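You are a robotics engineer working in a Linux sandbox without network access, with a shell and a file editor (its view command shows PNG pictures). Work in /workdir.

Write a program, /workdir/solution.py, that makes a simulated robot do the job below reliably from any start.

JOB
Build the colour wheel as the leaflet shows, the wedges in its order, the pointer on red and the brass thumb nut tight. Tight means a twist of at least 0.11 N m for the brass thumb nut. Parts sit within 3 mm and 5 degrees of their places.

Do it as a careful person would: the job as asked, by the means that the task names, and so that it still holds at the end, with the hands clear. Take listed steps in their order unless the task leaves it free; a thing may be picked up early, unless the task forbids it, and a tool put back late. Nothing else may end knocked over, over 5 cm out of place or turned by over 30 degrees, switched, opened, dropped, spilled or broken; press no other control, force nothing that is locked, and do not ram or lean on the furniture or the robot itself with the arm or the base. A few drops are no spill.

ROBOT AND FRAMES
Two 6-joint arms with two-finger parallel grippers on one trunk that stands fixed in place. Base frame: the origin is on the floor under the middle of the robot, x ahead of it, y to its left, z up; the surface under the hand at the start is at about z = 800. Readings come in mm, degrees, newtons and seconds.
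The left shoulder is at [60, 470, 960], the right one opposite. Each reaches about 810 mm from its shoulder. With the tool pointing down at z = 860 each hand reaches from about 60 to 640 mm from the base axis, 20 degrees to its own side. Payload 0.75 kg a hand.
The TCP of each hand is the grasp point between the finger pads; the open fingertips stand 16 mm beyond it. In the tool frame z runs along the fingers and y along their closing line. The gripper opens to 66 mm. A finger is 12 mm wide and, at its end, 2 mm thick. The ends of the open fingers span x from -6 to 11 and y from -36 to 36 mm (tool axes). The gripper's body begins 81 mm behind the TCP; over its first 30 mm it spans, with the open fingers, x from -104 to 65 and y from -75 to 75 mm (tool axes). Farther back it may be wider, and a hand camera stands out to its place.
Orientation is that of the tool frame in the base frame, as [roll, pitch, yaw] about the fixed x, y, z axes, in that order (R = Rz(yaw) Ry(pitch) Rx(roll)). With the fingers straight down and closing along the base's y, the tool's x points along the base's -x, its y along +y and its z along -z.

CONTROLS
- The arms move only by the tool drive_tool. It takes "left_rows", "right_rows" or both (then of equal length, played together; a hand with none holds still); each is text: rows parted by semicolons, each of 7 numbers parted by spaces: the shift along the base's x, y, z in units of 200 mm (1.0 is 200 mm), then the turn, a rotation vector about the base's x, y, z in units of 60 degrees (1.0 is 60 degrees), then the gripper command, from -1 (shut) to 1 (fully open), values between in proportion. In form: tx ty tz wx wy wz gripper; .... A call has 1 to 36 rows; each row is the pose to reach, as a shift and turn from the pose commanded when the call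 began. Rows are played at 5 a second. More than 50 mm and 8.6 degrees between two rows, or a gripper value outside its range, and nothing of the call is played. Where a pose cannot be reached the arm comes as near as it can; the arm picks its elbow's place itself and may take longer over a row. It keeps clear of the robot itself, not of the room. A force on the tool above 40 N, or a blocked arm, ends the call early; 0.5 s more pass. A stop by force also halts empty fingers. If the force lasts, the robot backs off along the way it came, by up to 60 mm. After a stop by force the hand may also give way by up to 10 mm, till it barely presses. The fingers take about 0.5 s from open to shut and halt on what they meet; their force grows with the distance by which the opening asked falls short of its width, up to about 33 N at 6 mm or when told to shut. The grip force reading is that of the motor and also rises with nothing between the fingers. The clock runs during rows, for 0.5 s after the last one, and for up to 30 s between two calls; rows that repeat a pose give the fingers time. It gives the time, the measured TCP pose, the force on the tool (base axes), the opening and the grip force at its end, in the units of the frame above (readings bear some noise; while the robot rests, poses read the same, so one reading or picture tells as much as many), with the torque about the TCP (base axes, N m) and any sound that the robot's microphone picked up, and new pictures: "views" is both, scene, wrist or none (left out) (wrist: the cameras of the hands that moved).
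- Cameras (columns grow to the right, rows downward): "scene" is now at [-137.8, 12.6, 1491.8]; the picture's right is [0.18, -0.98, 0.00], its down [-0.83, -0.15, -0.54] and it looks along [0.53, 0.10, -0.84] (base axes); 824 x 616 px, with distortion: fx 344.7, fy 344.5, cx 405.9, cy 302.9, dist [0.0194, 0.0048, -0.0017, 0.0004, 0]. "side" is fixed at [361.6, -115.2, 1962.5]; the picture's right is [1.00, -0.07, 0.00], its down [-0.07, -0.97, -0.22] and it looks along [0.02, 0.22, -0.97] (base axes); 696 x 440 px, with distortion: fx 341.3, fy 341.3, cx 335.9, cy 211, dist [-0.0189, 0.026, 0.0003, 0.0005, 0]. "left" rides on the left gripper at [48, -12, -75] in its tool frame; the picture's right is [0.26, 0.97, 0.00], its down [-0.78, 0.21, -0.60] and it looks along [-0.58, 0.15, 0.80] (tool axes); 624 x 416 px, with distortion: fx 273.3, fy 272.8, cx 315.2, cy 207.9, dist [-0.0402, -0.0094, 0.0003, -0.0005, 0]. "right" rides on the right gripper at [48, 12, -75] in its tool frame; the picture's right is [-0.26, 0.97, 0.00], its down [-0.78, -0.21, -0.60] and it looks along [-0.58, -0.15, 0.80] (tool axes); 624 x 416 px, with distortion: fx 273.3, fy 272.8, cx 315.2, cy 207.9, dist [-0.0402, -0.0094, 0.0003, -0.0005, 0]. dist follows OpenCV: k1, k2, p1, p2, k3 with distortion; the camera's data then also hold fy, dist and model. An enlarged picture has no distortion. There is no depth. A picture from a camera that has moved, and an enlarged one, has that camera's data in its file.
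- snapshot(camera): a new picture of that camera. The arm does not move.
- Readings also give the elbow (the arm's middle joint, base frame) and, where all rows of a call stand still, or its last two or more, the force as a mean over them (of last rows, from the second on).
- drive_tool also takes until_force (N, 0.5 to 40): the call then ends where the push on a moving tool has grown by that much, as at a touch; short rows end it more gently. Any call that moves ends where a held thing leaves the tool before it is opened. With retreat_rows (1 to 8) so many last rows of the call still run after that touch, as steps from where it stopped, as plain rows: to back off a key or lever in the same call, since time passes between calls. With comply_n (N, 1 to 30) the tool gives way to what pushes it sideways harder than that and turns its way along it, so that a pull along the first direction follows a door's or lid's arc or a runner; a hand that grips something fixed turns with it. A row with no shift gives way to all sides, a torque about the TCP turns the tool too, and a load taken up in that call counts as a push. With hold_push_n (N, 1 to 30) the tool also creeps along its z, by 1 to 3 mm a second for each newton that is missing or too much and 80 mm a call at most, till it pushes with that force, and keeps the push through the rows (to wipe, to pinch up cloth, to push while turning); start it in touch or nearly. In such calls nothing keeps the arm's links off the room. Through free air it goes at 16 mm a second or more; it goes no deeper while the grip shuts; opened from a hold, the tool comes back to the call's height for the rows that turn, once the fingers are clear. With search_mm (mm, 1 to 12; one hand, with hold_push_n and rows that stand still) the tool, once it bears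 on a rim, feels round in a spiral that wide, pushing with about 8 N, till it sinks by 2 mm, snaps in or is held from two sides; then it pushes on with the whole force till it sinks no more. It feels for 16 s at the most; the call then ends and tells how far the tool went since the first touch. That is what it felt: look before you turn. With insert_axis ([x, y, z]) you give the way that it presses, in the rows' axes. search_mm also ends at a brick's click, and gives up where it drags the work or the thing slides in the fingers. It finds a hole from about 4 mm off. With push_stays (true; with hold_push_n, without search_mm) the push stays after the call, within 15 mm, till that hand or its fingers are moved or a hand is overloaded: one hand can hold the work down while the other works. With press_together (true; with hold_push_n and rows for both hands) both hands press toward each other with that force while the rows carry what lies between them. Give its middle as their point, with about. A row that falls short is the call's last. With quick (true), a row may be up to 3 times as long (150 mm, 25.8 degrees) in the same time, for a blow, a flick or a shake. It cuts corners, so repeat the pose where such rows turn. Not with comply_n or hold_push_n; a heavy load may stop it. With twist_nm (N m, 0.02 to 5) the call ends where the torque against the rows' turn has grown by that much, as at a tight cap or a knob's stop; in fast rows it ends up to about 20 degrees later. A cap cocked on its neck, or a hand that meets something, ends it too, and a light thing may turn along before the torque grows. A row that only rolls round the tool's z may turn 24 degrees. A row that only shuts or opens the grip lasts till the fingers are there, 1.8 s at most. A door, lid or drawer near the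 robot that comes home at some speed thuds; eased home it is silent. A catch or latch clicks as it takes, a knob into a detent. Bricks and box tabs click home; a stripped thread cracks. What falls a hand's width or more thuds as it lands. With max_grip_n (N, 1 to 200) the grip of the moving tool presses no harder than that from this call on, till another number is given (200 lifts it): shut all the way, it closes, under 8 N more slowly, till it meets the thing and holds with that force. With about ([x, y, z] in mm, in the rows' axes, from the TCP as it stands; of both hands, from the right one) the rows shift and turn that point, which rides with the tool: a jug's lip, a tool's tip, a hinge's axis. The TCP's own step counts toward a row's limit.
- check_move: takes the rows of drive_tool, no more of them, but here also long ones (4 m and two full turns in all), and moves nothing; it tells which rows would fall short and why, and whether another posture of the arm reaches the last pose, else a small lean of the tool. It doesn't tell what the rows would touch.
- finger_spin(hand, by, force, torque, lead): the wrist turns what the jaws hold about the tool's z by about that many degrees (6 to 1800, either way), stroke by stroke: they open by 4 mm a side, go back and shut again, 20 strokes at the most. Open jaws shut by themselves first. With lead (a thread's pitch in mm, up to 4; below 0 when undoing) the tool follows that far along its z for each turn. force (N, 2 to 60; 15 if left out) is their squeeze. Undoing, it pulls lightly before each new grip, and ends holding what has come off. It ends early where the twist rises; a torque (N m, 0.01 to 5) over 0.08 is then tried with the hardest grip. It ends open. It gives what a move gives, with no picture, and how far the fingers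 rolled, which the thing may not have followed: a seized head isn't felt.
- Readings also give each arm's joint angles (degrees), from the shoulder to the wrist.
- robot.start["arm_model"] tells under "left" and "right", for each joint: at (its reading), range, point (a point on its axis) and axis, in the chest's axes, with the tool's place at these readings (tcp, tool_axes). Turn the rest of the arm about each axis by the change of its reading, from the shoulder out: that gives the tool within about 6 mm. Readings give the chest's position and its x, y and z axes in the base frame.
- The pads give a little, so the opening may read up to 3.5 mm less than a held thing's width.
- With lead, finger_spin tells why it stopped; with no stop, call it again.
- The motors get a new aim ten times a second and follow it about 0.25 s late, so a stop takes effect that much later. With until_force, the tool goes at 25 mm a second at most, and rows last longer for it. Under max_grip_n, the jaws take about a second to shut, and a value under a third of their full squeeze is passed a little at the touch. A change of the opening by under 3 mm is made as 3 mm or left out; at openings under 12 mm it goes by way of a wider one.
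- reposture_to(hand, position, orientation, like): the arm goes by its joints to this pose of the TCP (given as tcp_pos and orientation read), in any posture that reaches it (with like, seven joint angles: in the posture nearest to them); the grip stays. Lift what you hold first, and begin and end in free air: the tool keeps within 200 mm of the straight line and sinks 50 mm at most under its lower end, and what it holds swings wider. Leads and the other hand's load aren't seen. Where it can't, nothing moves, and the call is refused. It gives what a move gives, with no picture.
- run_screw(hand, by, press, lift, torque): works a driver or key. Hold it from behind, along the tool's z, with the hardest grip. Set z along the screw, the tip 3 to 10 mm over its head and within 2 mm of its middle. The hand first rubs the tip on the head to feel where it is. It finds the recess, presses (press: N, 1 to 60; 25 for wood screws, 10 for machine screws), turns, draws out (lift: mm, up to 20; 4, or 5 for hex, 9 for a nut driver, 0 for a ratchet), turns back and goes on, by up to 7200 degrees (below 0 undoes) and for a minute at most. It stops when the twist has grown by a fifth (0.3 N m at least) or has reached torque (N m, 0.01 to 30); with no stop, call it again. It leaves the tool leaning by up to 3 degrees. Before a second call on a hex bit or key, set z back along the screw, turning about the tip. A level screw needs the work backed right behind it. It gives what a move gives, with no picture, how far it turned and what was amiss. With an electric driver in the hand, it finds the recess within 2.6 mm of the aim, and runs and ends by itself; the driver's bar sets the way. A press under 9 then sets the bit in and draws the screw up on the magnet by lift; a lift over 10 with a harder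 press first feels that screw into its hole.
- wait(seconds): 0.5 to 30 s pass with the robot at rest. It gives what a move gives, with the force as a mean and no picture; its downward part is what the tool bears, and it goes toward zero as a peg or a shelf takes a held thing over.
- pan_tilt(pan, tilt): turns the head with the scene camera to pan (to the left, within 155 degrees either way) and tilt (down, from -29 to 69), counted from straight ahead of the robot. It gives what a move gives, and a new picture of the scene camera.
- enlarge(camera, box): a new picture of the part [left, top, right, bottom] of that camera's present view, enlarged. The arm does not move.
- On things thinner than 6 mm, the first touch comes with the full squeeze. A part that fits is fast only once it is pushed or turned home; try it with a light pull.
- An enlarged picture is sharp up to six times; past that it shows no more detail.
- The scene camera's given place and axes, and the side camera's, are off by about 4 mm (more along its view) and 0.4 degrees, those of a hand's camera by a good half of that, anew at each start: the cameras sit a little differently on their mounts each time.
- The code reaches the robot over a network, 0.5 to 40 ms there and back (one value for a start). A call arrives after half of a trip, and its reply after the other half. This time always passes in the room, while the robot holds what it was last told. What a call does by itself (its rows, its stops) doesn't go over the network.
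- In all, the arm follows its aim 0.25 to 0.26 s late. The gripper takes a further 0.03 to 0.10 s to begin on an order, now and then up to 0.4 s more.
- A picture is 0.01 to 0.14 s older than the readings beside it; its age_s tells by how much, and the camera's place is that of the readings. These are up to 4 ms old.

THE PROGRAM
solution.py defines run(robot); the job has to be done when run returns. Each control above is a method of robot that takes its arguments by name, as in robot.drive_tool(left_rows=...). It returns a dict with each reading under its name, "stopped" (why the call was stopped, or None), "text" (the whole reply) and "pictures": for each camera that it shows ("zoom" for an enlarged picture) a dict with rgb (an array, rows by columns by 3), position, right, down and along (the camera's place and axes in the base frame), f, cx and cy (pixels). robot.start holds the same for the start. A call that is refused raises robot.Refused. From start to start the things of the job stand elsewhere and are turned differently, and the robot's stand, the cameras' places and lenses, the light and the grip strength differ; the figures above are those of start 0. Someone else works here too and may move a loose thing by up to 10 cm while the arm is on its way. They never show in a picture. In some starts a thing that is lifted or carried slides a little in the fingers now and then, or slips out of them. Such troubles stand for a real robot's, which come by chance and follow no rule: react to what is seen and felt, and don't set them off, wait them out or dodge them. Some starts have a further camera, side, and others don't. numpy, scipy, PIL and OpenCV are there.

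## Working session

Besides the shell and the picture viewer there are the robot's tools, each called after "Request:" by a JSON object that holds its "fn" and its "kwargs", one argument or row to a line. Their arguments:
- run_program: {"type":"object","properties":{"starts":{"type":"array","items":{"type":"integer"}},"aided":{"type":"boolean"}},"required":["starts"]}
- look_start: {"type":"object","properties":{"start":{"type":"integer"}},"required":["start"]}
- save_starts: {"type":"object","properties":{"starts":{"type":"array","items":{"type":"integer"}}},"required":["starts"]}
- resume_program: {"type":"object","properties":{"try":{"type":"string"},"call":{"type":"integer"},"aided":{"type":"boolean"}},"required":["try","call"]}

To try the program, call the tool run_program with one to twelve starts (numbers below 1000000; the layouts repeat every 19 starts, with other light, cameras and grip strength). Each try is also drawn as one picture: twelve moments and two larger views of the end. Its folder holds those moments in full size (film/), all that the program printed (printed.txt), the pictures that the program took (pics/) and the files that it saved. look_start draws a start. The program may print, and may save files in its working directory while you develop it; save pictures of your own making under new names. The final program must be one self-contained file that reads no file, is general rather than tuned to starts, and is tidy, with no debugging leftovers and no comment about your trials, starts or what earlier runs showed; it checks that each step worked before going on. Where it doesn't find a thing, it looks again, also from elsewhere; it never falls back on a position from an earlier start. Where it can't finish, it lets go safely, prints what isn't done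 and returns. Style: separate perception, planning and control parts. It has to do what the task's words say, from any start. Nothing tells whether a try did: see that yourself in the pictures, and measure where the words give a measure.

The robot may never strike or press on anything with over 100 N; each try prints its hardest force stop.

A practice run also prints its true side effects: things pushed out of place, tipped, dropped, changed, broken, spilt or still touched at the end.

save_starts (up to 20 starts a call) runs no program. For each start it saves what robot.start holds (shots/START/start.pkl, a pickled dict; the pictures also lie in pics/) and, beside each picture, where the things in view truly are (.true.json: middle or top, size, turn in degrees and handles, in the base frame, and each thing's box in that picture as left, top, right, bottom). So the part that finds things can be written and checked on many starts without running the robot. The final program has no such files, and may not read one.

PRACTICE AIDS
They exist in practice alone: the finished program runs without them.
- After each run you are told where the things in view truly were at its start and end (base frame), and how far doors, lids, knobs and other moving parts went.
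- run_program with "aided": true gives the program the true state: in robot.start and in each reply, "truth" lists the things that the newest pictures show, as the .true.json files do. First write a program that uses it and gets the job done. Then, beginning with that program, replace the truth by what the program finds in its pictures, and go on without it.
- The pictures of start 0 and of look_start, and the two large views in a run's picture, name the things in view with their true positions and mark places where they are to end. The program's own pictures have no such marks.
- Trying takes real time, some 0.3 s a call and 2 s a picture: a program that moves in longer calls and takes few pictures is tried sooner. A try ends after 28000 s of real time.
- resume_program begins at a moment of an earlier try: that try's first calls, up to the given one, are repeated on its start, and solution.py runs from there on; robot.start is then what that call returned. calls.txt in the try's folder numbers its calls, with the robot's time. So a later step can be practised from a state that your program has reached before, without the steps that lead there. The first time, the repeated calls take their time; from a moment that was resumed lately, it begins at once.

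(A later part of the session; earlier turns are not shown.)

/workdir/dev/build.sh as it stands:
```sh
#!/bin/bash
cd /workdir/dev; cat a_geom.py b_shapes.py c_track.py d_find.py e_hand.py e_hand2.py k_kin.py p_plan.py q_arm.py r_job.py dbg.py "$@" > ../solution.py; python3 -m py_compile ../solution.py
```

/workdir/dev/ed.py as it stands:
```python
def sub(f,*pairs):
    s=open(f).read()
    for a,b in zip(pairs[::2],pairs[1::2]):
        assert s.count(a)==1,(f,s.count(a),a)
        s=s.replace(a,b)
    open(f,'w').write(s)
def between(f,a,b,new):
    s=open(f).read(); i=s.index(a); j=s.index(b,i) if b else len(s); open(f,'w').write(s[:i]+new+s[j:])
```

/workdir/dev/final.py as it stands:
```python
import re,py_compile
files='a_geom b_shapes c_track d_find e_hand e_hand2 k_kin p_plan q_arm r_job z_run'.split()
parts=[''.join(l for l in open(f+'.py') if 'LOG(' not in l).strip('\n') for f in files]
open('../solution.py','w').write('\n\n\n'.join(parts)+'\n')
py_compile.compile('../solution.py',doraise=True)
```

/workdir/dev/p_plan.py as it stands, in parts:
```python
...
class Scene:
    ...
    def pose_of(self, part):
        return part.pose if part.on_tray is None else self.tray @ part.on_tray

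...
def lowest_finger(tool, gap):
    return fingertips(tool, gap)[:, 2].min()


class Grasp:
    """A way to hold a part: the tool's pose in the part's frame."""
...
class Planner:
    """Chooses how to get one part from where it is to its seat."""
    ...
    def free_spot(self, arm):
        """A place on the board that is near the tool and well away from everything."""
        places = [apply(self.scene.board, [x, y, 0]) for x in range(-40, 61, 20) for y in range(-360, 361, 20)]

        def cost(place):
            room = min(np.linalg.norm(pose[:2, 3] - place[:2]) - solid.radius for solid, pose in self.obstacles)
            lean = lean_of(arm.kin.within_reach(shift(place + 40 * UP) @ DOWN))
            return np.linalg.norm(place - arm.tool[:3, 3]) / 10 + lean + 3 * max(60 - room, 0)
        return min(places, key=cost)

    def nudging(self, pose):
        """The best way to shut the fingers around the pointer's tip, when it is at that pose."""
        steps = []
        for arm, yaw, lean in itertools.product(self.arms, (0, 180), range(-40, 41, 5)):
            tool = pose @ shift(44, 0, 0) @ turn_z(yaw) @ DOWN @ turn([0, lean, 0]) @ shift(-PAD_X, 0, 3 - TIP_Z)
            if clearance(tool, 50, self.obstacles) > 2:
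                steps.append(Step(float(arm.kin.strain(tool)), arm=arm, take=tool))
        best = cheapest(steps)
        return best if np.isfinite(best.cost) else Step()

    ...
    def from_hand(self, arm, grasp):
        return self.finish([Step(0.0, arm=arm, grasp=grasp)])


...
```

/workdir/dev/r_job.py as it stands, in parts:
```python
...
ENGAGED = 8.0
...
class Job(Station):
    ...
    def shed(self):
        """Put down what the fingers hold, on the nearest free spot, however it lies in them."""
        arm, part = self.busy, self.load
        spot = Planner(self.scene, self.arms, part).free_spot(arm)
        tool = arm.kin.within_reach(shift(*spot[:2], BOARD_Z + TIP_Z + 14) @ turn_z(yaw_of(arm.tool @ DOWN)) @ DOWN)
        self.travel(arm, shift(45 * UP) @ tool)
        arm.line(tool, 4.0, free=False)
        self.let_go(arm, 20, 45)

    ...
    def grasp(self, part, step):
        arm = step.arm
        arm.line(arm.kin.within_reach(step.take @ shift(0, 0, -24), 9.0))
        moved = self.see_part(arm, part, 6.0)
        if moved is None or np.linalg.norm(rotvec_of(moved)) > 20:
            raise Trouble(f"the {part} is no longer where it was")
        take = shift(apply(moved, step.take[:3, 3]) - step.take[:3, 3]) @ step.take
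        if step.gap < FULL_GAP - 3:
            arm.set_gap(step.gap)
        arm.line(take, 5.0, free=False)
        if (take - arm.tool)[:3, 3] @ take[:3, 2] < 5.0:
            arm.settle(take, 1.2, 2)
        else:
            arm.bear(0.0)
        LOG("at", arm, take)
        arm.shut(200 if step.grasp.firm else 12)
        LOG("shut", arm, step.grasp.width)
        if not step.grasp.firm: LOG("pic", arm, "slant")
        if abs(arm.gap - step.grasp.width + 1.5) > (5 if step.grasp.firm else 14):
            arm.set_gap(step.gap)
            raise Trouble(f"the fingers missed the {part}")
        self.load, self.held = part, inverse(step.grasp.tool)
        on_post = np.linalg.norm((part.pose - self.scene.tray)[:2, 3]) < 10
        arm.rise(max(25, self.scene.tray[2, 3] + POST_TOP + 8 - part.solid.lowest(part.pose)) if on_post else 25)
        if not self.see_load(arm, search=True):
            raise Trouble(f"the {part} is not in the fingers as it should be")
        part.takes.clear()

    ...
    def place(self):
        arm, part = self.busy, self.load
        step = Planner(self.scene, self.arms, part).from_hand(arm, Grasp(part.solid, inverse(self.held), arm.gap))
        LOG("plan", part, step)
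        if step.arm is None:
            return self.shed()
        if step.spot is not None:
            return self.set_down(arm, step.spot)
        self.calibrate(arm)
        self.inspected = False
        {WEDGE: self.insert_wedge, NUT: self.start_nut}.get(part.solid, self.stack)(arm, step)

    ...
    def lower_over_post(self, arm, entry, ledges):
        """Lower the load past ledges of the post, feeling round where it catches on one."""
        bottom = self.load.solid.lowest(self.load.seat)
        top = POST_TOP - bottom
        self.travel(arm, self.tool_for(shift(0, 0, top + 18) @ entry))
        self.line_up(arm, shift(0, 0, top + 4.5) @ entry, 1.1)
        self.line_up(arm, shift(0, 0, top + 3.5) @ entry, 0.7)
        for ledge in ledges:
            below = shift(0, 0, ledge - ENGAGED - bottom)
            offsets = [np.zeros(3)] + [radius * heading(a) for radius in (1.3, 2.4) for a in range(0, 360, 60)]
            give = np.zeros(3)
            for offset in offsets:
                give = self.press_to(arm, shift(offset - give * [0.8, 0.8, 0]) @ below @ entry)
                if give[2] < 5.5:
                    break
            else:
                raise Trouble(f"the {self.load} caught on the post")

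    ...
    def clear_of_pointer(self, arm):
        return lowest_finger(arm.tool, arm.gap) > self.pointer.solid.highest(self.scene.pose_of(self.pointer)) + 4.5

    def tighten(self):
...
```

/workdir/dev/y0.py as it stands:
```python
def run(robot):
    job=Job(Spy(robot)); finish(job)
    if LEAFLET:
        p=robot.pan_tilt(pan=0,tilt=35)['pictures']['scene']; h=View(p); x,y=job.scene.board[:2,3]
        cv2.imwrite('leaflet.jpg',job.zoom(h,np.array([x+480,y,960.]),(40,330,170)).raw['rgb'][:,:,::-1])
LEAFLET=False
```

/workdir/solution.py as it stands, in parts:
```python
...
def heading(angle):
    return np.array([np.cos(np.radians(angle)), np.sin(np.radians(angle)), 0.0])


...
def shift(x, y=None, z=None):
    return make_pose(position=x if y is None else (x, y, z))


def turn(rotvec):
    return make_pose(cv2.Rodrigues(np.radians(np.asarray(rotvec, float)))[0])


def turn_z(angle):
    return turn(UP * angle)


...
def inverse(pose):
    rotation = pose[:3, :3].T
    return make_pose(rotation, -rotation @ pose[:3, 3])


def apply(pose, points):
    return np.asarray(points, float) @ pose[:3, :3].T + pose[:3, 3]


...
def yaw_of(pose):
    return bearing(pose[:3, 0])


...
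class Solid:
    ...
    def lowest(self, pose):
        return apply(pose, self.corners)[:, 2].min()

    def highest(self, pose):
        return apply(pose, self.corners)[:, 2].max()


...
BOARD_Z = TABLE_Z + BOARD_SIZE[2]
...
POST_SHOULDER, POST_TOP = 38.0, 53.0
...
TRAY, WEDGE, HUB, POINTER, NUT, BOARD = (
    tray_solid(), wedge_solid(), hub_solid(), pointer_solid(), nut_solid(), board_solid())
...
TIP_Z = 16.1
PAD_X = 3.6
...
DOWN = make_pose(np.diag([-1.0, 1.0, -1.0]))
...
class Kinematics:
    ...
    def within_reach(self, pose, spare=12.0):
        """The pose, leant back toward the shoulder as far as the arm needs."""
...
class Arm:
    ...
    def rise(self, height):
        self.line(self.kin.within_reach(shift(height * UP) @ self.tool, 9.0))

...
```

View /workdir/v/m.png

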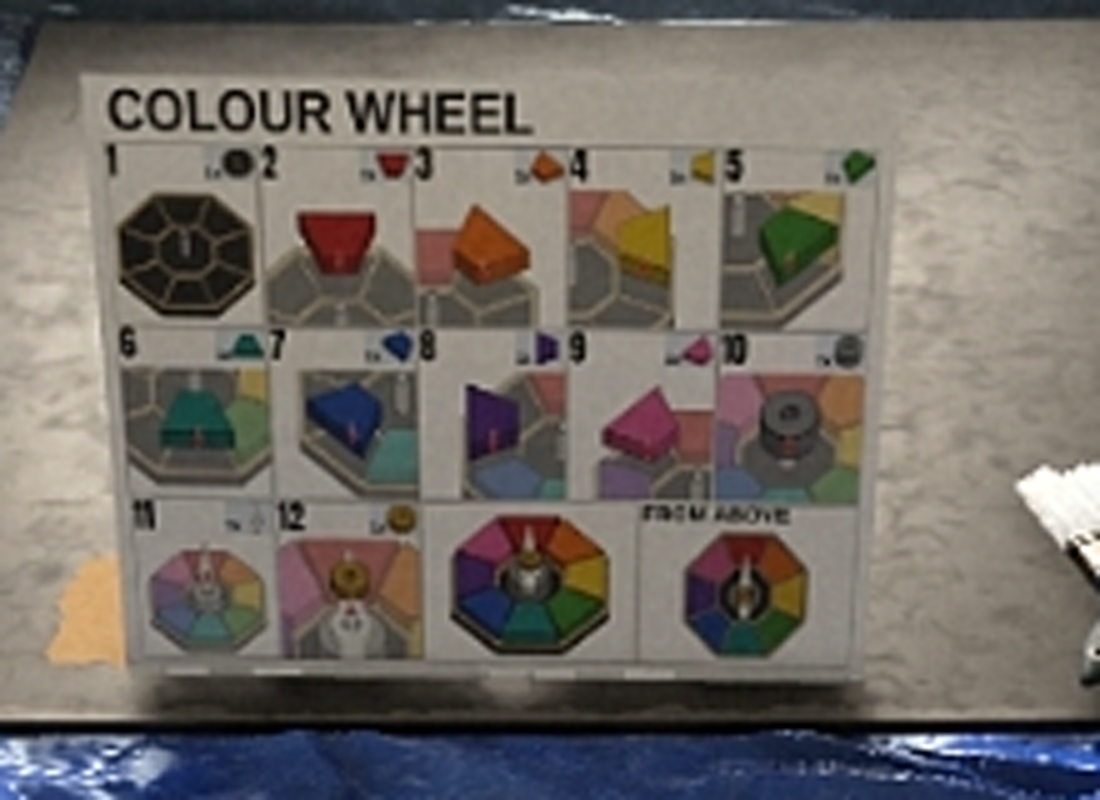

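```bash
cd /workdir/dev; python3 - <<'E'
from ed import sub
sub('p_plan.py','''        places = [apply(self.scene.board, [x, y, 0]) for x in range(-40, 61, 20) for y in range(-360, 361, 20)]
''','''        places = [apply(self.scene.board, [x, y, 0])
                  for x in range(-40, 61, 20) for y in range(-360, 361, 20)]
''','''            room = min(np.linalg.norm(pose[:2, 3] - place[:2]) - solid.radius for solid, pose in self.obstacles)
''','''            room = min(np.linalg.norm(pose[:2, 3] - place[:2]) - solid.radius
                       for solid, pose in self.obstacles)
''','''            tool = pose @ shift(44, 0, 0) @ turn_z(yaw) @ DOWN @ turn([0, lean, 0]) @ shift(-PAD_X, 0, 3 - TIP_Z)
''','''            tool = (pose @ shift(44, 0, 0) @ turn_z(yaw) @ DOWN
                    @ turn([0, lean, 0]) @ shift(-PAD_X, 0, 3 - TIP_Z))
''')
sub('r_job.py','''        tool = arm.kin.within_reach(shift(*spot[:2], BOARD_Z + TIP_Z + 14) @ turn_z(yaw_of(arm.tool @ DOWN)) @ DOWN)
''','''        upright_tool = shift(*spot[:2], BOARD_Z + TIP_Z + 14) @ turn_z(yaw_of(arm.tool @ DOWN)) @ DOWN
        tool = arm.kin.within_reach(upright_tool)
''','''        arm.rise(max(25, self.scene.tray[2, 3] + POST_TOP + 8 - part.solid.lowest(part.pose)) if on_post else 25)
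''','''        off_post = self.scene.tray[2, 3] + POST_TOP + 8 - part.solid.lowest(part.pose)
        arm.rise(max(25, off_post) if on_post else 25)
''','''        step = Planner(self.scene, self.arms, part).from_hand(arm, Grasp(part.solid, inverse(self.held), arm.gap))
''','''        grasp = Grasp(part.solid, inverse(self.held), arm.gap)
        step = Planner(self.scene, self.arms, part).from_hand(arm, grasp)
''','''        for ledge in ledges:
            below = shift(0, 0, ledge - ENGAGED - bottom)
            offsets = [np.zeros(3)] + [radius * heading(a) for radius in (1.3, 2.4) for a in range(0, 360, 60)]
''','''        offsets = [np.zeros(3)] + [radius * heading(a) for radius in (1.3, 2.4) for a in range(0, 360, 60)]
        for ledge in ledges:
            below = shift(0, 0, ledge - ENGAGED - bottom)
''','''        return lowest_finger(arm.tool, arm.gap) > self.pointer.solid.highest(self.scene.pose_of(self.pointer)) + 4.5
''','''        pointer_top = POINTER.highest(self.scene.pose_of(self.pointer))
        return lowest_finger(arm.tool, arm.gap) > pointer_top + 4.5
''')
E
python3 final.py; cp ../solution.py old/final_v25.py; ./build.sh y0.py
```

```text
(no output)
```

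Request:
{"fn": "run_program", "kwargs": {
  "starts": [114,116,117,119,120,121,122,123,124,125,126,127]
}}

```text
start 114: the program ran to its end; ended at 772 s after 422 calls; force stops 0; side effects: none; picture: runs/032_start114/film.png
truly, at the start (base frame, mm): colour wheel base middle [407.0, 76.0, 843.0], turned -90.0 degrees; red wedge middle [498.0, -176.0, 820.0], turned -82.0 degrees; orange wedge middle [362.0, 232.0, 820.0], turned 180.0 degrees; yellow wedge middle [316.0, 469.0, 820.0], turned 45.0 degrees; green wedge middle [361.0, -73.0, 820.0], turned 170.0 degrees; teal wedge middle [501.0, 341.0, 820.0], turned 18.0 degrees; blue wedge middle [400.0, -336.0, 818.0], turned -177.0 degrees; purple wedge middle [380.0, 364.0, 820.0], turned -25.0 degrees; pink wedge middle [513.0, -98.0, 820.0], turned -110.0 degrees; grey hub middle [468.0, 249.0, 823.0], turned -62.0 degrees; white pointer middle [359.0, -240.0, 814.0], turned 106.0 degrees; brass thumb nut middle [528.0, 435.0, 812.0], turned -152.0 degrees; colour wheel work board middle [407.0, 76.0, 804.0], turned -90.0 degrees
truly, at the end (base frame, mm): colour wheel base middle [403.0, 79.0, 843.0], turned -93.0 degrees; red wedge middle [470.0, 75.0, 835.0], turned -3.0 degrees; orange wedge middle [448.0, 29.0, 835.0], turned -48.0 degrees; yellow wedge middle [399.0, 12.0, 835.0], turned -93.0 degrees; green wedge middle [354.0, 34.0, 835.0], turned -138.0 degrees; teal wedge middle [337.0, 82.0, 835.0], turned 177.0 degrees; blue wedge middle [358.0, 128.0, 835.0], turned 132.0 degrees; purple wedge middle [407.0, 145.0, 835.0], turned 87.0 degrees; pink wedge middle [453.0, 123.0, 835.0], turned 42.0 degrees; grey hub middle [403.0, 78.0, 838.0], turned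 -170.0 degrees; white pointer middle [419.0, 78.0, 857.0], turned -92.0 degrees; brass thumb nut middle [403.0, 79.0, 871.0], turned -167.0 degrees
undone []

start 116: the program ran to its end; ended at 783 s after 442 calls; force stops 0; side effects: none; picture: runs/032_start116/film.png
truly, at the start (base frame, mm): colour wheel base middle [416.0, -80.0, 843.0], turned -90.0 degrees; red wedge middle [439.0, -281.0, 820.0], turned 81.0 degrees; orange wedge middle [442.0, 187.0, 820.0], turned -108.0 degrees; yellow wedge middle [529.0, 343.0, 816.0], turned -140.0 degrees; green wedge middle [320.0, -223.0, 820.0], turned 71.0 degrees; teal wedge middle [512.0, 72.0, 820.0], turned -3.0 degrees; blue wedge middle [331.0, -449.0, 820.0], turned -53.0 degrees; purple wedge middle [332.0, 201.0, 820.0], turned 105.0 degrees; pink wedge middle [548.0, -337.0, 821.0], turned 179.0 degrees; grey hub middle [436.0, 301.0, 823.0], turned 96.0 degrees; white pointer middle [522.0, -489.0, 813.0], turned -158.0 degrees; brass thumb nut middle [359.0, 125.0, 817.0], turned -40.0 degrees; colour wheel work board middle [416.0, -80.0, 804.0], turned -90.0 degrees
truly, at the end (base frame, mm): colour wheel base middle [416.0, -85.0, 843.0], turned -98.0 degrees; red wedge middle [482.0, -95.0, 835.0], turned -8.0 degrees; orange wedge middle [458.0, -139.0, 835.0], turned -53.0 degrees; yellow wedge middle [407.0, -151.0, 835.0], turned -97.0 degrees; green wedge middle [363.0, -126.0, 835.0], turned -143.0 degrees; teal wedge middle [350.0, -77.0, 835.0], turned 172.0 degrees; blue wedge middle [376.0, -32.0, 835.0], turned 128.0 degrees; purple wedge middle [425.0, -19.0, 835.0], turned 82.0 degrees; pink wedge middle [469.0, -45.0, 835.0], turned 37.0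 degrees; grey hub middle [416.0, -86.0, 838.0], turned 115.0 degrees; white pointer middle [432.0, -87.0, 857.0], turned -99.0 degrees; brass thumb nut middle [416.0, -85.0, 871.0], turned -16.0 degrees
undone []

start 117: the program ran to its end; ended at 914 s after 492 calls; force stops 0; side effects: none; picture: runs/032_start117/film.png
truly, at the start (base frame, mm): colour wheel base middle [402.0, -78.0, 843.0], turned -89.0 degrees; red wedge middle [432.0, -377.0, 820.0], turned -172.0 degrees; orange wedge middle [477.0, 83.0, 821.0], turned 33.0 degrees; yellow wedge middle [342.0, 84.0, 820.0], turned 65.0 degrees; green wedge middle [298.0, -241.0, 820.0], turned 87.0 degrees; teal wedge middle [296.0, 193.0, 820.0], turned -18.0 degrees; blue wedge middle [275.0, -432.0, 820.0], turned 68.0 degrees; purple wedge middle [484.0, 285.0, 819.0], turned 2.0 degrees; pink wedge middle [429.0, -250.0, 820.0], turned 93.0 degrees; grey hub middle [394.0, 334.0, 820.0], turned -126.0 degrees; white pointer middle [385.0, -464.0, 814.0], turned -75.0 degrees; brass thumb nut middle [386.0, 250.0, 817.0], turned 175.0 degrees; colour wheel work board middle [366.0, -80.0, 804.0], turned -90.0 degrees
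truly, at the end (base frame, mm): colour wheel base middle [402.0, -84.0, 843.0], turned -96.0 degrees; red wedge middle [468.0, -91.0, 835.0], turned -6.0 degrees; orange wedge middle [445.0, -136.0, 835.0], turned -51.0 degrees; yellow wedge middle [395.0, -150.0, 835.0], turned -96.0 degrees; green wedge middle [350.0, -126.0, 835.0], turned -141.0 degrees; teal wedge middle [335.0, -77.0, 835.0], turned 174.0 degrees; blue wedge middle [360.0, -32.0, 835.0], turned 129.0 degrees; purple wedge middle [408.0, -18.0, 835.0], turned 84.0 degrees; pink wedge middle [454.0, -42.0, 835.0], turned 39.0 degrees; grey hub middle [402.0, -84.0, 838.0], turned 64.0 degrees; white pointer middle [418.0, -86.0, 857.0], turned -97.0 degrees; brass thumb nut middle [402.0, -84.0, 871.0], turned -3.0 degrees
undone []

start 119: the program ran to its end; ended at 845 s after 478 calls; force stops 0; side effects: none; picture: runs/032_start119/film.png
truly, at the start (base frame, mm): colour wheel base middle [466.0, 70.0, 843.0], turned -90.0 degrees; red wedge middle [516.0, -175.0, 820.0], turned 0.0 degrees; orange wedge middle [450.0, 393.0, 820.0], turned 149.0 degrees; yellow wedge middle [433.0, 301.0, 820.0], turned -87.0 degrees; green wedge middle [421.0, -80.0, 820.0], turned 170.0 degrees; teal wedge middle [573.0, 216.0, 820.0], turned 115.0 degrees; blue wedge middle [379.0, -185.0, 820.0], turned 44.0 degrees; purple wedge middle [368.0, 417.0, 820.0], turned 172.0 degrees; pink wedge middle [574.0, -78.0, 820.0], turned 118.0 degrees; grey hub middle [540.0, 326.0, 823.0], turned 43.0 degrees; white pointer middle [520.0, -336.0, 812.0], turned -87.0 degrees; brass thumb nut middle [360.0, 288.0, 817.0], turned 72.0 degrees; colour wheel work board middle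 [466.0, 70.0, 804.0], turned -90.0 degrees
truly, at the end (base frame, mm): colour wheel base middle [463.0, 74.0, 843.0], turned -93.0 degrees; red wedge middle [530.0, 71.0, 835.0], turned -2.0 degrees; orange wedge middle [508.0, 25.0, 835.0], turned -47.0 degrees; yellow wedge middle [460.0, 8.0, 835.0], turned -92.0 degrees; green wedge middle [414.0, 29.0, 835.0], turned -138.0 degrees; teal wedge middle [397.0, 77.0, 835.0], turned 177.0 degrees; blue wedge middle [418.0, 123.0, 835.0], turned 132.0 degrees; purple wedge middle [467.0, 141.0, 835.0], turned 87.0 degrees; pink wedge middle [513.0, 119.0, 835.0], turned 43.0 degrees; grey hub middle [464.0, 74.0, 838.0], turned 71.0 degrees; white pointer middle [480.0, 73.0, 857.0], turned -94.0 degrees; brass thumb nut middle [463.0, 74.0, 871.0], turned -157.0 degrees
Trying again: the left arm stopped early: stopped in row 9 (left hand): the held thing left the tool; the commanded pose is now the measured one
The green wedge has slipped from the fingers.
undone []

start 120: the program ran to its end; ended at 774 s after 430 calls; force stops 0; side effects: none; picture: runs/032_start120/film.png
truly, at the start (base frame, mm): colour wheel base middle [366.0, 20.0, 843.0], turned -90.0 degrees; red wedge middle [334.0, -206.0, 820.0], turned -90.0 degrees; orange wedge middle [283.0, 168.0, 820.0], turned -100.0 degrees; yellow wedge middle [354.0, 302.0, 820.0], turned -8.0 degrees; green wedge middle [289.0, -130.0, 820.0], turned 166.0 degrees; teal wedge middle [418.0, 175.0, 820.0], turned 0.0 degrees; blue wedge middle [302.0, -307.0, 820.0], turned -5.0 degrees; purple wedge middle [274.0, 308.0, 820.0], turned -18.0 degrees; pink wedge middle [416.0, -128.0, 820.0], turned 170.0 degrees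; grey hub middle [439.0, 411.0, 823.0], turned -25.0 degrees; white pointer middle [446.0, -237.0, 814.0], turned 28.0 degrees; brass thumb nut middle [327.0, 405.0, 817.0], turned 81.0 degrees; colour wheel work board middle [366.0, 20.0, 804.0], turned -90.0 degrees
truly, at the end (base frame, mm): colour wheel base middle [360.0, 24.0, 843.0], turned -92.0 degrees; red wedge middle [426.0, 21.0, 835.0], turned -2.0 degrees; orange wedge middle [405.0, -26.0, 835.0], turned -47.0 degrees; yellow wedge middle [357.0, -43.0, 835.0], turned -92.0 degrees; green wedge middle [311.0, -22.0, 835.0], turned -137.0 degrees; teal wedge middle [293.0, 26.0, 835.0], turned 178.0 degrees; blue wedge middle [314.0, 73.0, 835.0], turned 133.0 degrees; purple wedge middle [363.0, 90.0, 835.0], turned 88.0 degrees; pink wedge middle [409.0, 69.0, 835.0], turned 43.0 degrees; grey hub middle [361.0, 24.0, 838.0], turned -117.0 degrees; white pointer middle [376.0, 23.0, 857.0], turned -93.0 degrees; brass thumb nut middle [360.0, 24.0, 871.0], turned 99.0 degrees
undone []

start 121: the program ran to its end; ended at 727 s after 413 calls; force stops 0; side effects: none; picture: runs/032_start121/film.png
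truly, at the start (base frame, mm): colour wheel base middle [316.0, -80.0, 843.0], turned -90.0 degrees; red wedge middle [247.0, -321.0, 820.0], turned -16.0 degrees; orange wedge middle [266.0, 86.0, 820.0], turned -65.0 degrees; yellow wedge middle [445.0, 178.0, 821.0], turned -104.0 degrees; green wedge middle [271.0, -230.0, 820.0], turned 170.0 degrees; teal wedge middle [436.0, 76.0, 821.0], turned 166.0 degrees; blue wedge middle [277.0, -497.0, 817.0], turned -128.0 degrees; purple wedge middle [248.0, 172.0, 820.0], turned 2.0 degrees; pink wedge middle [366.0, -228.0, 820.0], turned 170.0 degrees; grey hub middle [410.0, 329.0, 821.0], turned 121.0 degrees; white pointer middle [357.0, -382.0, 814.0], turned -111.0 degrees; brass thumb nut middle [294.0, 335.0, 808.0], turned 112.0 degrees; colour wheel work board middle [316.0, -80.0, 804.0], turned -90.0 degrees
truly, at the end (base frame, mm): colour wheel base middle [317.0, -93.0, 843.0], turned -102.0 degrees; red wedge middle [381.0, -108.0, 835.0], turned -12.0 degrees; orange wedge middle [352.0, -149.0, 835.0], turned -57.0 degrees; yellow wedge middle [303.0, -159.0, 835.0], turned -102.0 degrees; green wedge middle [261.0, -129.0, 835.0], turned -147.0 degrees; teal wedge middle [251.0, -79.0, 835.0], turned 168.0 degrees; blue wedge middle [281.0, -37.0, 835.0], turned 123.0 degrees; purple wedge middle [331.0, -29.0, 835.0], turned 78.0 degrees; pink wedge middle [373.0, -58.0, 835.0], turned 33.0 degrees; grey hub middle [317.0, -94.0, 838.0], turned -42.0 degrees; white pointer middle [333.0, -97.0, 857.0], turned -104.0 degrees; brass thumb nut middle [317.0, -93.0, 871.0], turned 170.0 degrees
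Trying again: the right arm stopped early: stopped in row 7 (right hand): the held thing left the tool; the commanded pose is now the measured one
The red wedge has slipped from the fingers.
undone []

start 122: the program ran to its end; ended at 1063 s after 583 calls; force stops 0; side effects: none; picture: runs/032_start122/film.png
truly, at the start (base frame, mm): colour wheel base middle [465.0, 60.0, 843.0], turned -90.0 degrees; red wedge middle [545.0, -190.0, 820.0], turned -86.0 degrees; orange wedge middle [409.0, 217.0, 820.0], turned 147.0 degrees; yellow wedge middle [544.0, 318.0, 820.0], turned 25.0 degrees; green wedge middle [421.0, -91.0, 820.0], turned 170.0 degrees; teal wedge middle [562.0, 217.0, 820.0], turned 107.0 degrees; blue wedge middle [435.0, -218.0, 820.0], turned -76.0 degrees; purple wedge middle [419.0, 319.0, 820.0], turned -10.0 degrees; pink wedge middle [516.0, -88.0, 820.0], turned 170.0 degrees; grey hub middle [582.0, 446.0, 822.0], turned 60.0 degrees; white pointer middle [516.0, -298.0, 814.0], turned 83.0 degrees; brass thumb nut middle [364.0, 470.0, 809.0], turned 146.0 degrees; colour wheel work board middle [465.0, 60.0, 804.0], turned -90.0 degrees
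truly, at the end (base frame, mm): colour wheel base middle [464.0, 61.0, 843.0], turned -92.0 degrees; red wedge middle [530.0, 58.0, 835.0], turned -2.0 degrees; orange wedge middle [510.0, 11.0, 835.0], turned -47.0 degrees; yellow wedge middle [462.0, -7.0, 835.0], turned -92.0 degrees; green wedge middle [414.0, 15.0, 835.0], turned -137.0 degrees; teal wedge middle [397.0, 63.0, 835.0], turned 177.0 degrees; blue wedge middle [418.0, 109.0, 835.0], turned 133.0 degrees; purple wedge middle [467.0, 128.0, 835.0], turned 88.0 degrees; pink wedge middle [513.0, 106.0, 835.0], turned 42.0 degrees; grey hub middle [464.0, 60.0, 838.0], turned 11.0 degrees; white pointer middle [480.0, 60.0, 857.0], turned -91.0 degrees; brass thumb nut middle [464.0, 61.0, 871.0], turned 64.0 degrees
Trying again: the green wedge is no longer where it was
The yellow wedge does not sit in its place.
Trying again: the purple wedge did not go into its pocket
undone []

start 123: the program ran to its end; ended at 902 s after 505 calls; force stops 0; side effects: none; picture: runs/032_start123/film.png
truly, at the start (base frame, mm): colour wheel base middle [466.0, -30.0, 843.0], turned -90.0 degrees; red wedge middle [563.0, -435.0, 819.0], turned -129.0 degrees; orange wedge middle [440.0, 123.0, 820.0], turned 99.0 degrees; yellow wedge middle [566.0, 236.0, 820.0], turned 130.0 degrees; green wedge middle [421.0, -180.0, 820.0], turned 170.0 degrees; teal wedge middle [399.0, 330.0, 820.0], turned -158.0 degrees; blue wedge middle [539.0, -303.0, 820.0], turned 91.0 degrees; purple wedge middle [508.0, 338.0, 820.0], turned 95.0 degrees; pink wedge middle [516.0, -178.0, 820.0], turned 170.0 degrees; grey hub middle [595.0, 331.0, 821.0], turned -80.0 degrees; white pointer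 middle [451.0, -403.0, 814.0], turned 125.0 degrees; brass thumb nut middle [404.0, 181.0, 817.0], turned 174.0 degrees; colour wheel work board middle [466.0, -30.0, 804.0], turned -90.0 degrees
truly, at the end (base frame, mm): colour wheel base middle [449.0, -50.0, 843.0], turned -98.0 degrees; red wedge middle [516.0, -59.0, 835.0], turned -8.0 degrees; orange wedge middle [489.0, -103.0, 835.0], turned -53.0 degrees; yellow wedge middle [441.0, -116.0, 835.0], turned -98.0 degrees; green wedge middle [397.0, -90.0, 835.0], turned -143.0 degrees; teal wedge middle [384.0, -41.0, 835.0], turned 172.0 degrees; blue wedge middle [410.0, 3.0, 835.0], turned 127.0 degrees; purple wedge middle [459.0, 16.0, 835.0], turned 82.0 degrees; pink wedge middle [503.0, -10.0, 835.0], turned 37.0 degrees; grey hub middle [450.0, -50.0, 838.0], turned -132.0 degrees; white pointer middle [465.0, -52.0, 857.0], turned -99.0 degrees; brass thumb nut middle [449.0, -50.0, 871.0], turned -113.0 degrees
undone []

start 124: the program ran to its end; ended at 1069 s after 576 calls; force stops 0; side effects: none; picture: runs/032_start124/film.png
truly, at the start (base frame, mm): colour wheel base middle [417.0, -135.0, 843.0], turned -89.0 degrees; red wedge middle [487.0, -380.0, 820.0], turned -79.0 degrees; orange wedge middle [320.0, 217.0, 820.0], turned 61.0 degrees; yellow wedge middle [340.0, 27.0, 820.0], turned 179.0 degrees; green wedge middle [374.0, -285.0, 820.0], turned 171.0 degrees; teal wedge middle [435.0, 20.0, 820.0], turned -119.0 degrees; blue wedge middle [385.0, -465.0, 820.0], turned -177.0 degrees; purple wedge middle [434.0, 169.0, 820.0], turned -57.0 degrees; pink wedge middle [506.0, -294.0, 820.0], turned 61.0 degrees; grey hub middle [534.0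, 204.0, 822.0], turned -124.0 degrees; white pointer middle [493.0, -464.0, 814.0], turned 107.0 degrees; brass thumb nut middle [412.0, 243.0, 817.0], turned 126.0 degrees; colour wheel work board middle [417.0, -135.0, 804.0], turned -89.0 degrees
truly, at the end (base frame, mm): colour wheel base middle [413.0, -140.0, 843.0], turned -93.0 degrees; red wedge middle [480.0, -143.0, 835.0], turned -3.0 degrees; orange wedge middle [459.0, -190.0, 835.0], turned -48.0 degrees; yellow wedge middle [410.0, -207.0, 835.0], turned -93.0 degrees; green wedge middle [364.0, -185.0, 835.0], turned -138.0 degrees; teal wedge middle [347.0, -136.0, 835.0], turned 177.0 degrees; blue wedge middle [369.0, -90.0, 835.0], turned 132.0 degrees; purple wedge middle [417.0, -73.0, 835.0], turned 87.0 degrees; pink wedge middle [463.0, -95.0, 835.0], turned 42.0 degrees; grey hub middle [414.0, -140.0, 838.0], turned 33.0 degrees; white pointer middle [429.0, -141.0, 857.0], turned -94.0 degrees; brass thumb nut middle [413.0, -140.0, 871.0], turned -96.0 degrees
Trying again: the right arm stopped early: stopped in row 7 (right hand): the held thing left the tool; the commanded pose is now the measured one
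The orange wedge has slipped from the fingers.
Trying again: the orange wedge is no longer where it was
The yellow wedge does not sit in its place.
Trying again: the right arm stopped early: stopped in row 7 (right hand): the held thing left the tool; the commanded pose is now the measured one
The nut has slipped from the fingers.
undone []

start 125: the program ran to its end; ended at 1253 s after 710 calls; force stops 0; side effects: none; picture: runs/032_start125/film.png
truly, at the start (base frame, mm): colour wheel base middle [466.0, -130.0, 843.0], turned -90.0 degrees; red wedge middle [572.0, -526.0, 820.0], turned 159.0 degrees; orange wedge middle [394.0, 72.0, 820.0], turned -150.0 degrees; yellow wedge middle [590.0, 112.0, 819.0], turned -87.0 degrees; green wedge middle [421.0, -280.0, 820.0], turned 170.0 degrees; teal wedge middle [518.0, 25.0, 820.0], turned 0.0 degrees; blue wedge middle [393.0, -399.0, 820.0], turned 156.0 degrees; purple wedge middle [459.0, 232.0, 820.0], turned 24.0 degrees; pink wedge middle [595.0, -323.0, 819.0], turned 66.0 degrees; grey hub middle [561.0, 234.0, 823.0], turned 123.0 degrees; white pointer middle [444.0, -497.0, 814.0], turned -62.0 degrees; brass thumb nut middle [392.0, 258.0, 817.0], turned 52.0 degrees; colour wheel work board middle [466.0, -130.0, 804.0], turned -90.0 degrees
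truly, at the end (base frame, mm): colour wheel base middle [459.0, -128.0, 843.0], turned -96.0 degrees; red wedge middle [526.0, -136.0, 835.0], turned -6.0 degrees; orange wedge middle [501.0, -180.0, 835.0], turned -52.0 degrees; yellow wedge middle [452.0, -194.0, 835.0], turned -96.0 degrees; green wedge middle [407.0, -170.0, 835.0], turned -141.0 degrees; teal wedge middle [393.0, -120.0, 835.0], turned 174.0 degrees; blue wedge middle [418.0, -75.0, 835.0], turned 129.0 degrees; purple wedge middle [466.0, -62.0, 835.0], turned 84.0 degrees; pink wedge middle [511.0, -87.0, 835.0], turned 39.0 degrees; grey hub middle [459.0, -128.0, 838.0], turned -37.0 degrees; white pointer middle [475.0, -130.0, 857.0], turned -97.0 degrees; brass thumb nut middle [459.0, -128.0, 871.0], turned -51.0 degrees
Trying again: the left arm stopped early: stopped in row 21 (left hand): the held thing left the tool; the commanded pose is now the measured one
The purple wedge has slipped from the fingers.
Trying again: the left arm stopped early: stopped in row 18 (left hand): the held thing left the tool; the commanded pose is now the measured one
The nut has slipped from the fingers.
undone []

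start 126: the program ran to its end; ended at 1418 s after 916 calls; force stops 0; side effects: none; picture: runs/032_start126/film.png
truly, at the start (base frame, mm): colour wheel base middle [466.0, -30.0, 843.0], turned -90.0 degrees; red wedge middle [396.0, -295.0, 820.0], turned 32.0 degrees; orange wedge middle [372.0, 125.0, 820.0], turned -57.0 degrees; yellow wedge middle [384.0, 240.0, 820.0], turned 22.0 degrees; green wedge middle [452.0, -194.0, 820.0], turned 15.0 degrees; teal wedge middle [473.0, 182.0, 820.0], turned -20.0 degrees; blue wedge middle [403.0, -391.0, 820.0], turned 175.0 degrees; purple wedge middle [368.0, 353.0, 820.0], turned -20.0 degrees; pink wedge middle [582.0, -195.0, 820.0], turned -88.0 degrees; grey hub middle [558.0, 356.0, 823.0], turned -118.0 degrees; white pointer middle [588.0, -307.0, 812.0], turned 179.0 degrees; brass thumb nut middle [584.0, 173.0, 815.0], turned 159.0 degrees; colour wheel work board middle [466.0, -30.0, 804.0], turned -90.0 degrees
truly, at the end (base frame, mm): colour wheel base middle [453.0, -37.0, 843.0], turned -99.0 degrees; red wedge middle [519.0, -48.0, 835.0], turned -9.0 degrees; orange wedge middle [493.0, -92.0, 835.0], turned -54.0 degrees; yellow wedge middle [444.0, -103.0, 835.0], turned -99.0 degrees; green wedge middle [400.0, -77.0, 835.0], turned -144.0 degrees; teal wedge middle [387.0, -28.0, 835.0], turned 171.0 degrees; blue wedge middle [414.0, 16.0, 835.0], turned 126.0 degrees; purple wedge middle [463.0, 28.0, 835.0], turned 81.0 degrees; pink wedge middle [507.0, 2.0, 835.0], turned 36.0 degrees; grey hub middle [453.0, -38.0, 838.0], turned -170.0 degrees; white pointer middle [469.0, -39.0, 857.0], turned -97.0 degrees; brass thumb nut middle [453.0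, -37.0, 871.0], turned 98.0 degrees
Trying again: the left arm stopped early: stopped in row 7 (left hand): the held thing left the tool; the commanded pose is now the measured one
The teal wedge has slipped from the fingers.
Trying again: the left arm stopped early: stopped in row 21 (left hand): the held thing left the tool; the commanded pose is now the measured one
The hub has slipped from the fingers.
Trying again: the right arm stopped early: stopped in row 5 (right hand): the held thing left the tool; the commanded pose is now the measured one
undone []

start 127: the program ran to its end; ended at 1012 s after 550 calls; force stops 0; side effects: none; picture: runs/032_start127/film.png
truly, at the start (base frame, mm): colour wheel base middle [516.0, -30.0, 843.0], turned -90.0 degrees; red wedge middle [646.0, -192.0, 818.0], turned -154.0 degrees; orange wedge middle [423.0, 160.0, 820.0], turned 13.0 degrees; yellow wedge middle [568.0, 230.0, 820.0], turned -10.0 degrees; green wedge middle [471.0, -180.0, 820.0], turned 170.0 degrees; teal wedge middle [643.0, 123.0, 821.0], turned 89.0 degrees; blue wedge middle [471.0, -325.0, 820.0], turned 86.0 degrees; purple wedge middle [500.0, 218.0, 820.0], turned -177.0 degrees; pink wedge middle [566.0, -178.0, 820.0], turned 170.0 degrees; grey hub middle [487.0, 311.0, 823.0], turned -18.0 degrees; white pointer middle [549.0, -402.0, 814.0], turned 6.0 degrees; brass thumb nut middle [639.0, 282.0, 814.0], turned -72.0 degrees; colour wheel work board middle [516.0, -30.0, 804.0], turned -90.0 degrees
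truly, at the end (base frame, mm): colour wheel base middle [517.0, -35.0, 843.0], turned -98.0 degrees; red wedge middle [583.0, -44.0, 835.0], turned -9.0 degrees; orange wedge middle [558.0, -88.0, 835.0], turned -53.0 degrees; yellow wedge middle [508.0, -101.0, 835.0], turned -98.0 degrees; green wedge middle [464.0, -76.0, 835.0], turned -143.0 degrees; teal wedge middle [451.0, -26.0, 835.0], turned 172.0 degrees; blue wedge middle [476.0, 18.0, 835.0], turned 127.0 degrees; purple wedge middle [525.0, 31.0, 835.0], turned 82.0 degrees; pink wedge middle [570.0, 5.0, 835.0], turned 38.0 degrees; grey hub middle [517.0, -35.0, 838.0], turned -147.0 degrees; white pointer middle [533.0, -38.0, 857.0], turned -98.0 degrees; brass thumb nut middle [517.0, -35.0, 871.0], turned -81.0 degrees
Trying again: the blue wedge is no longer where it was
undone []
```

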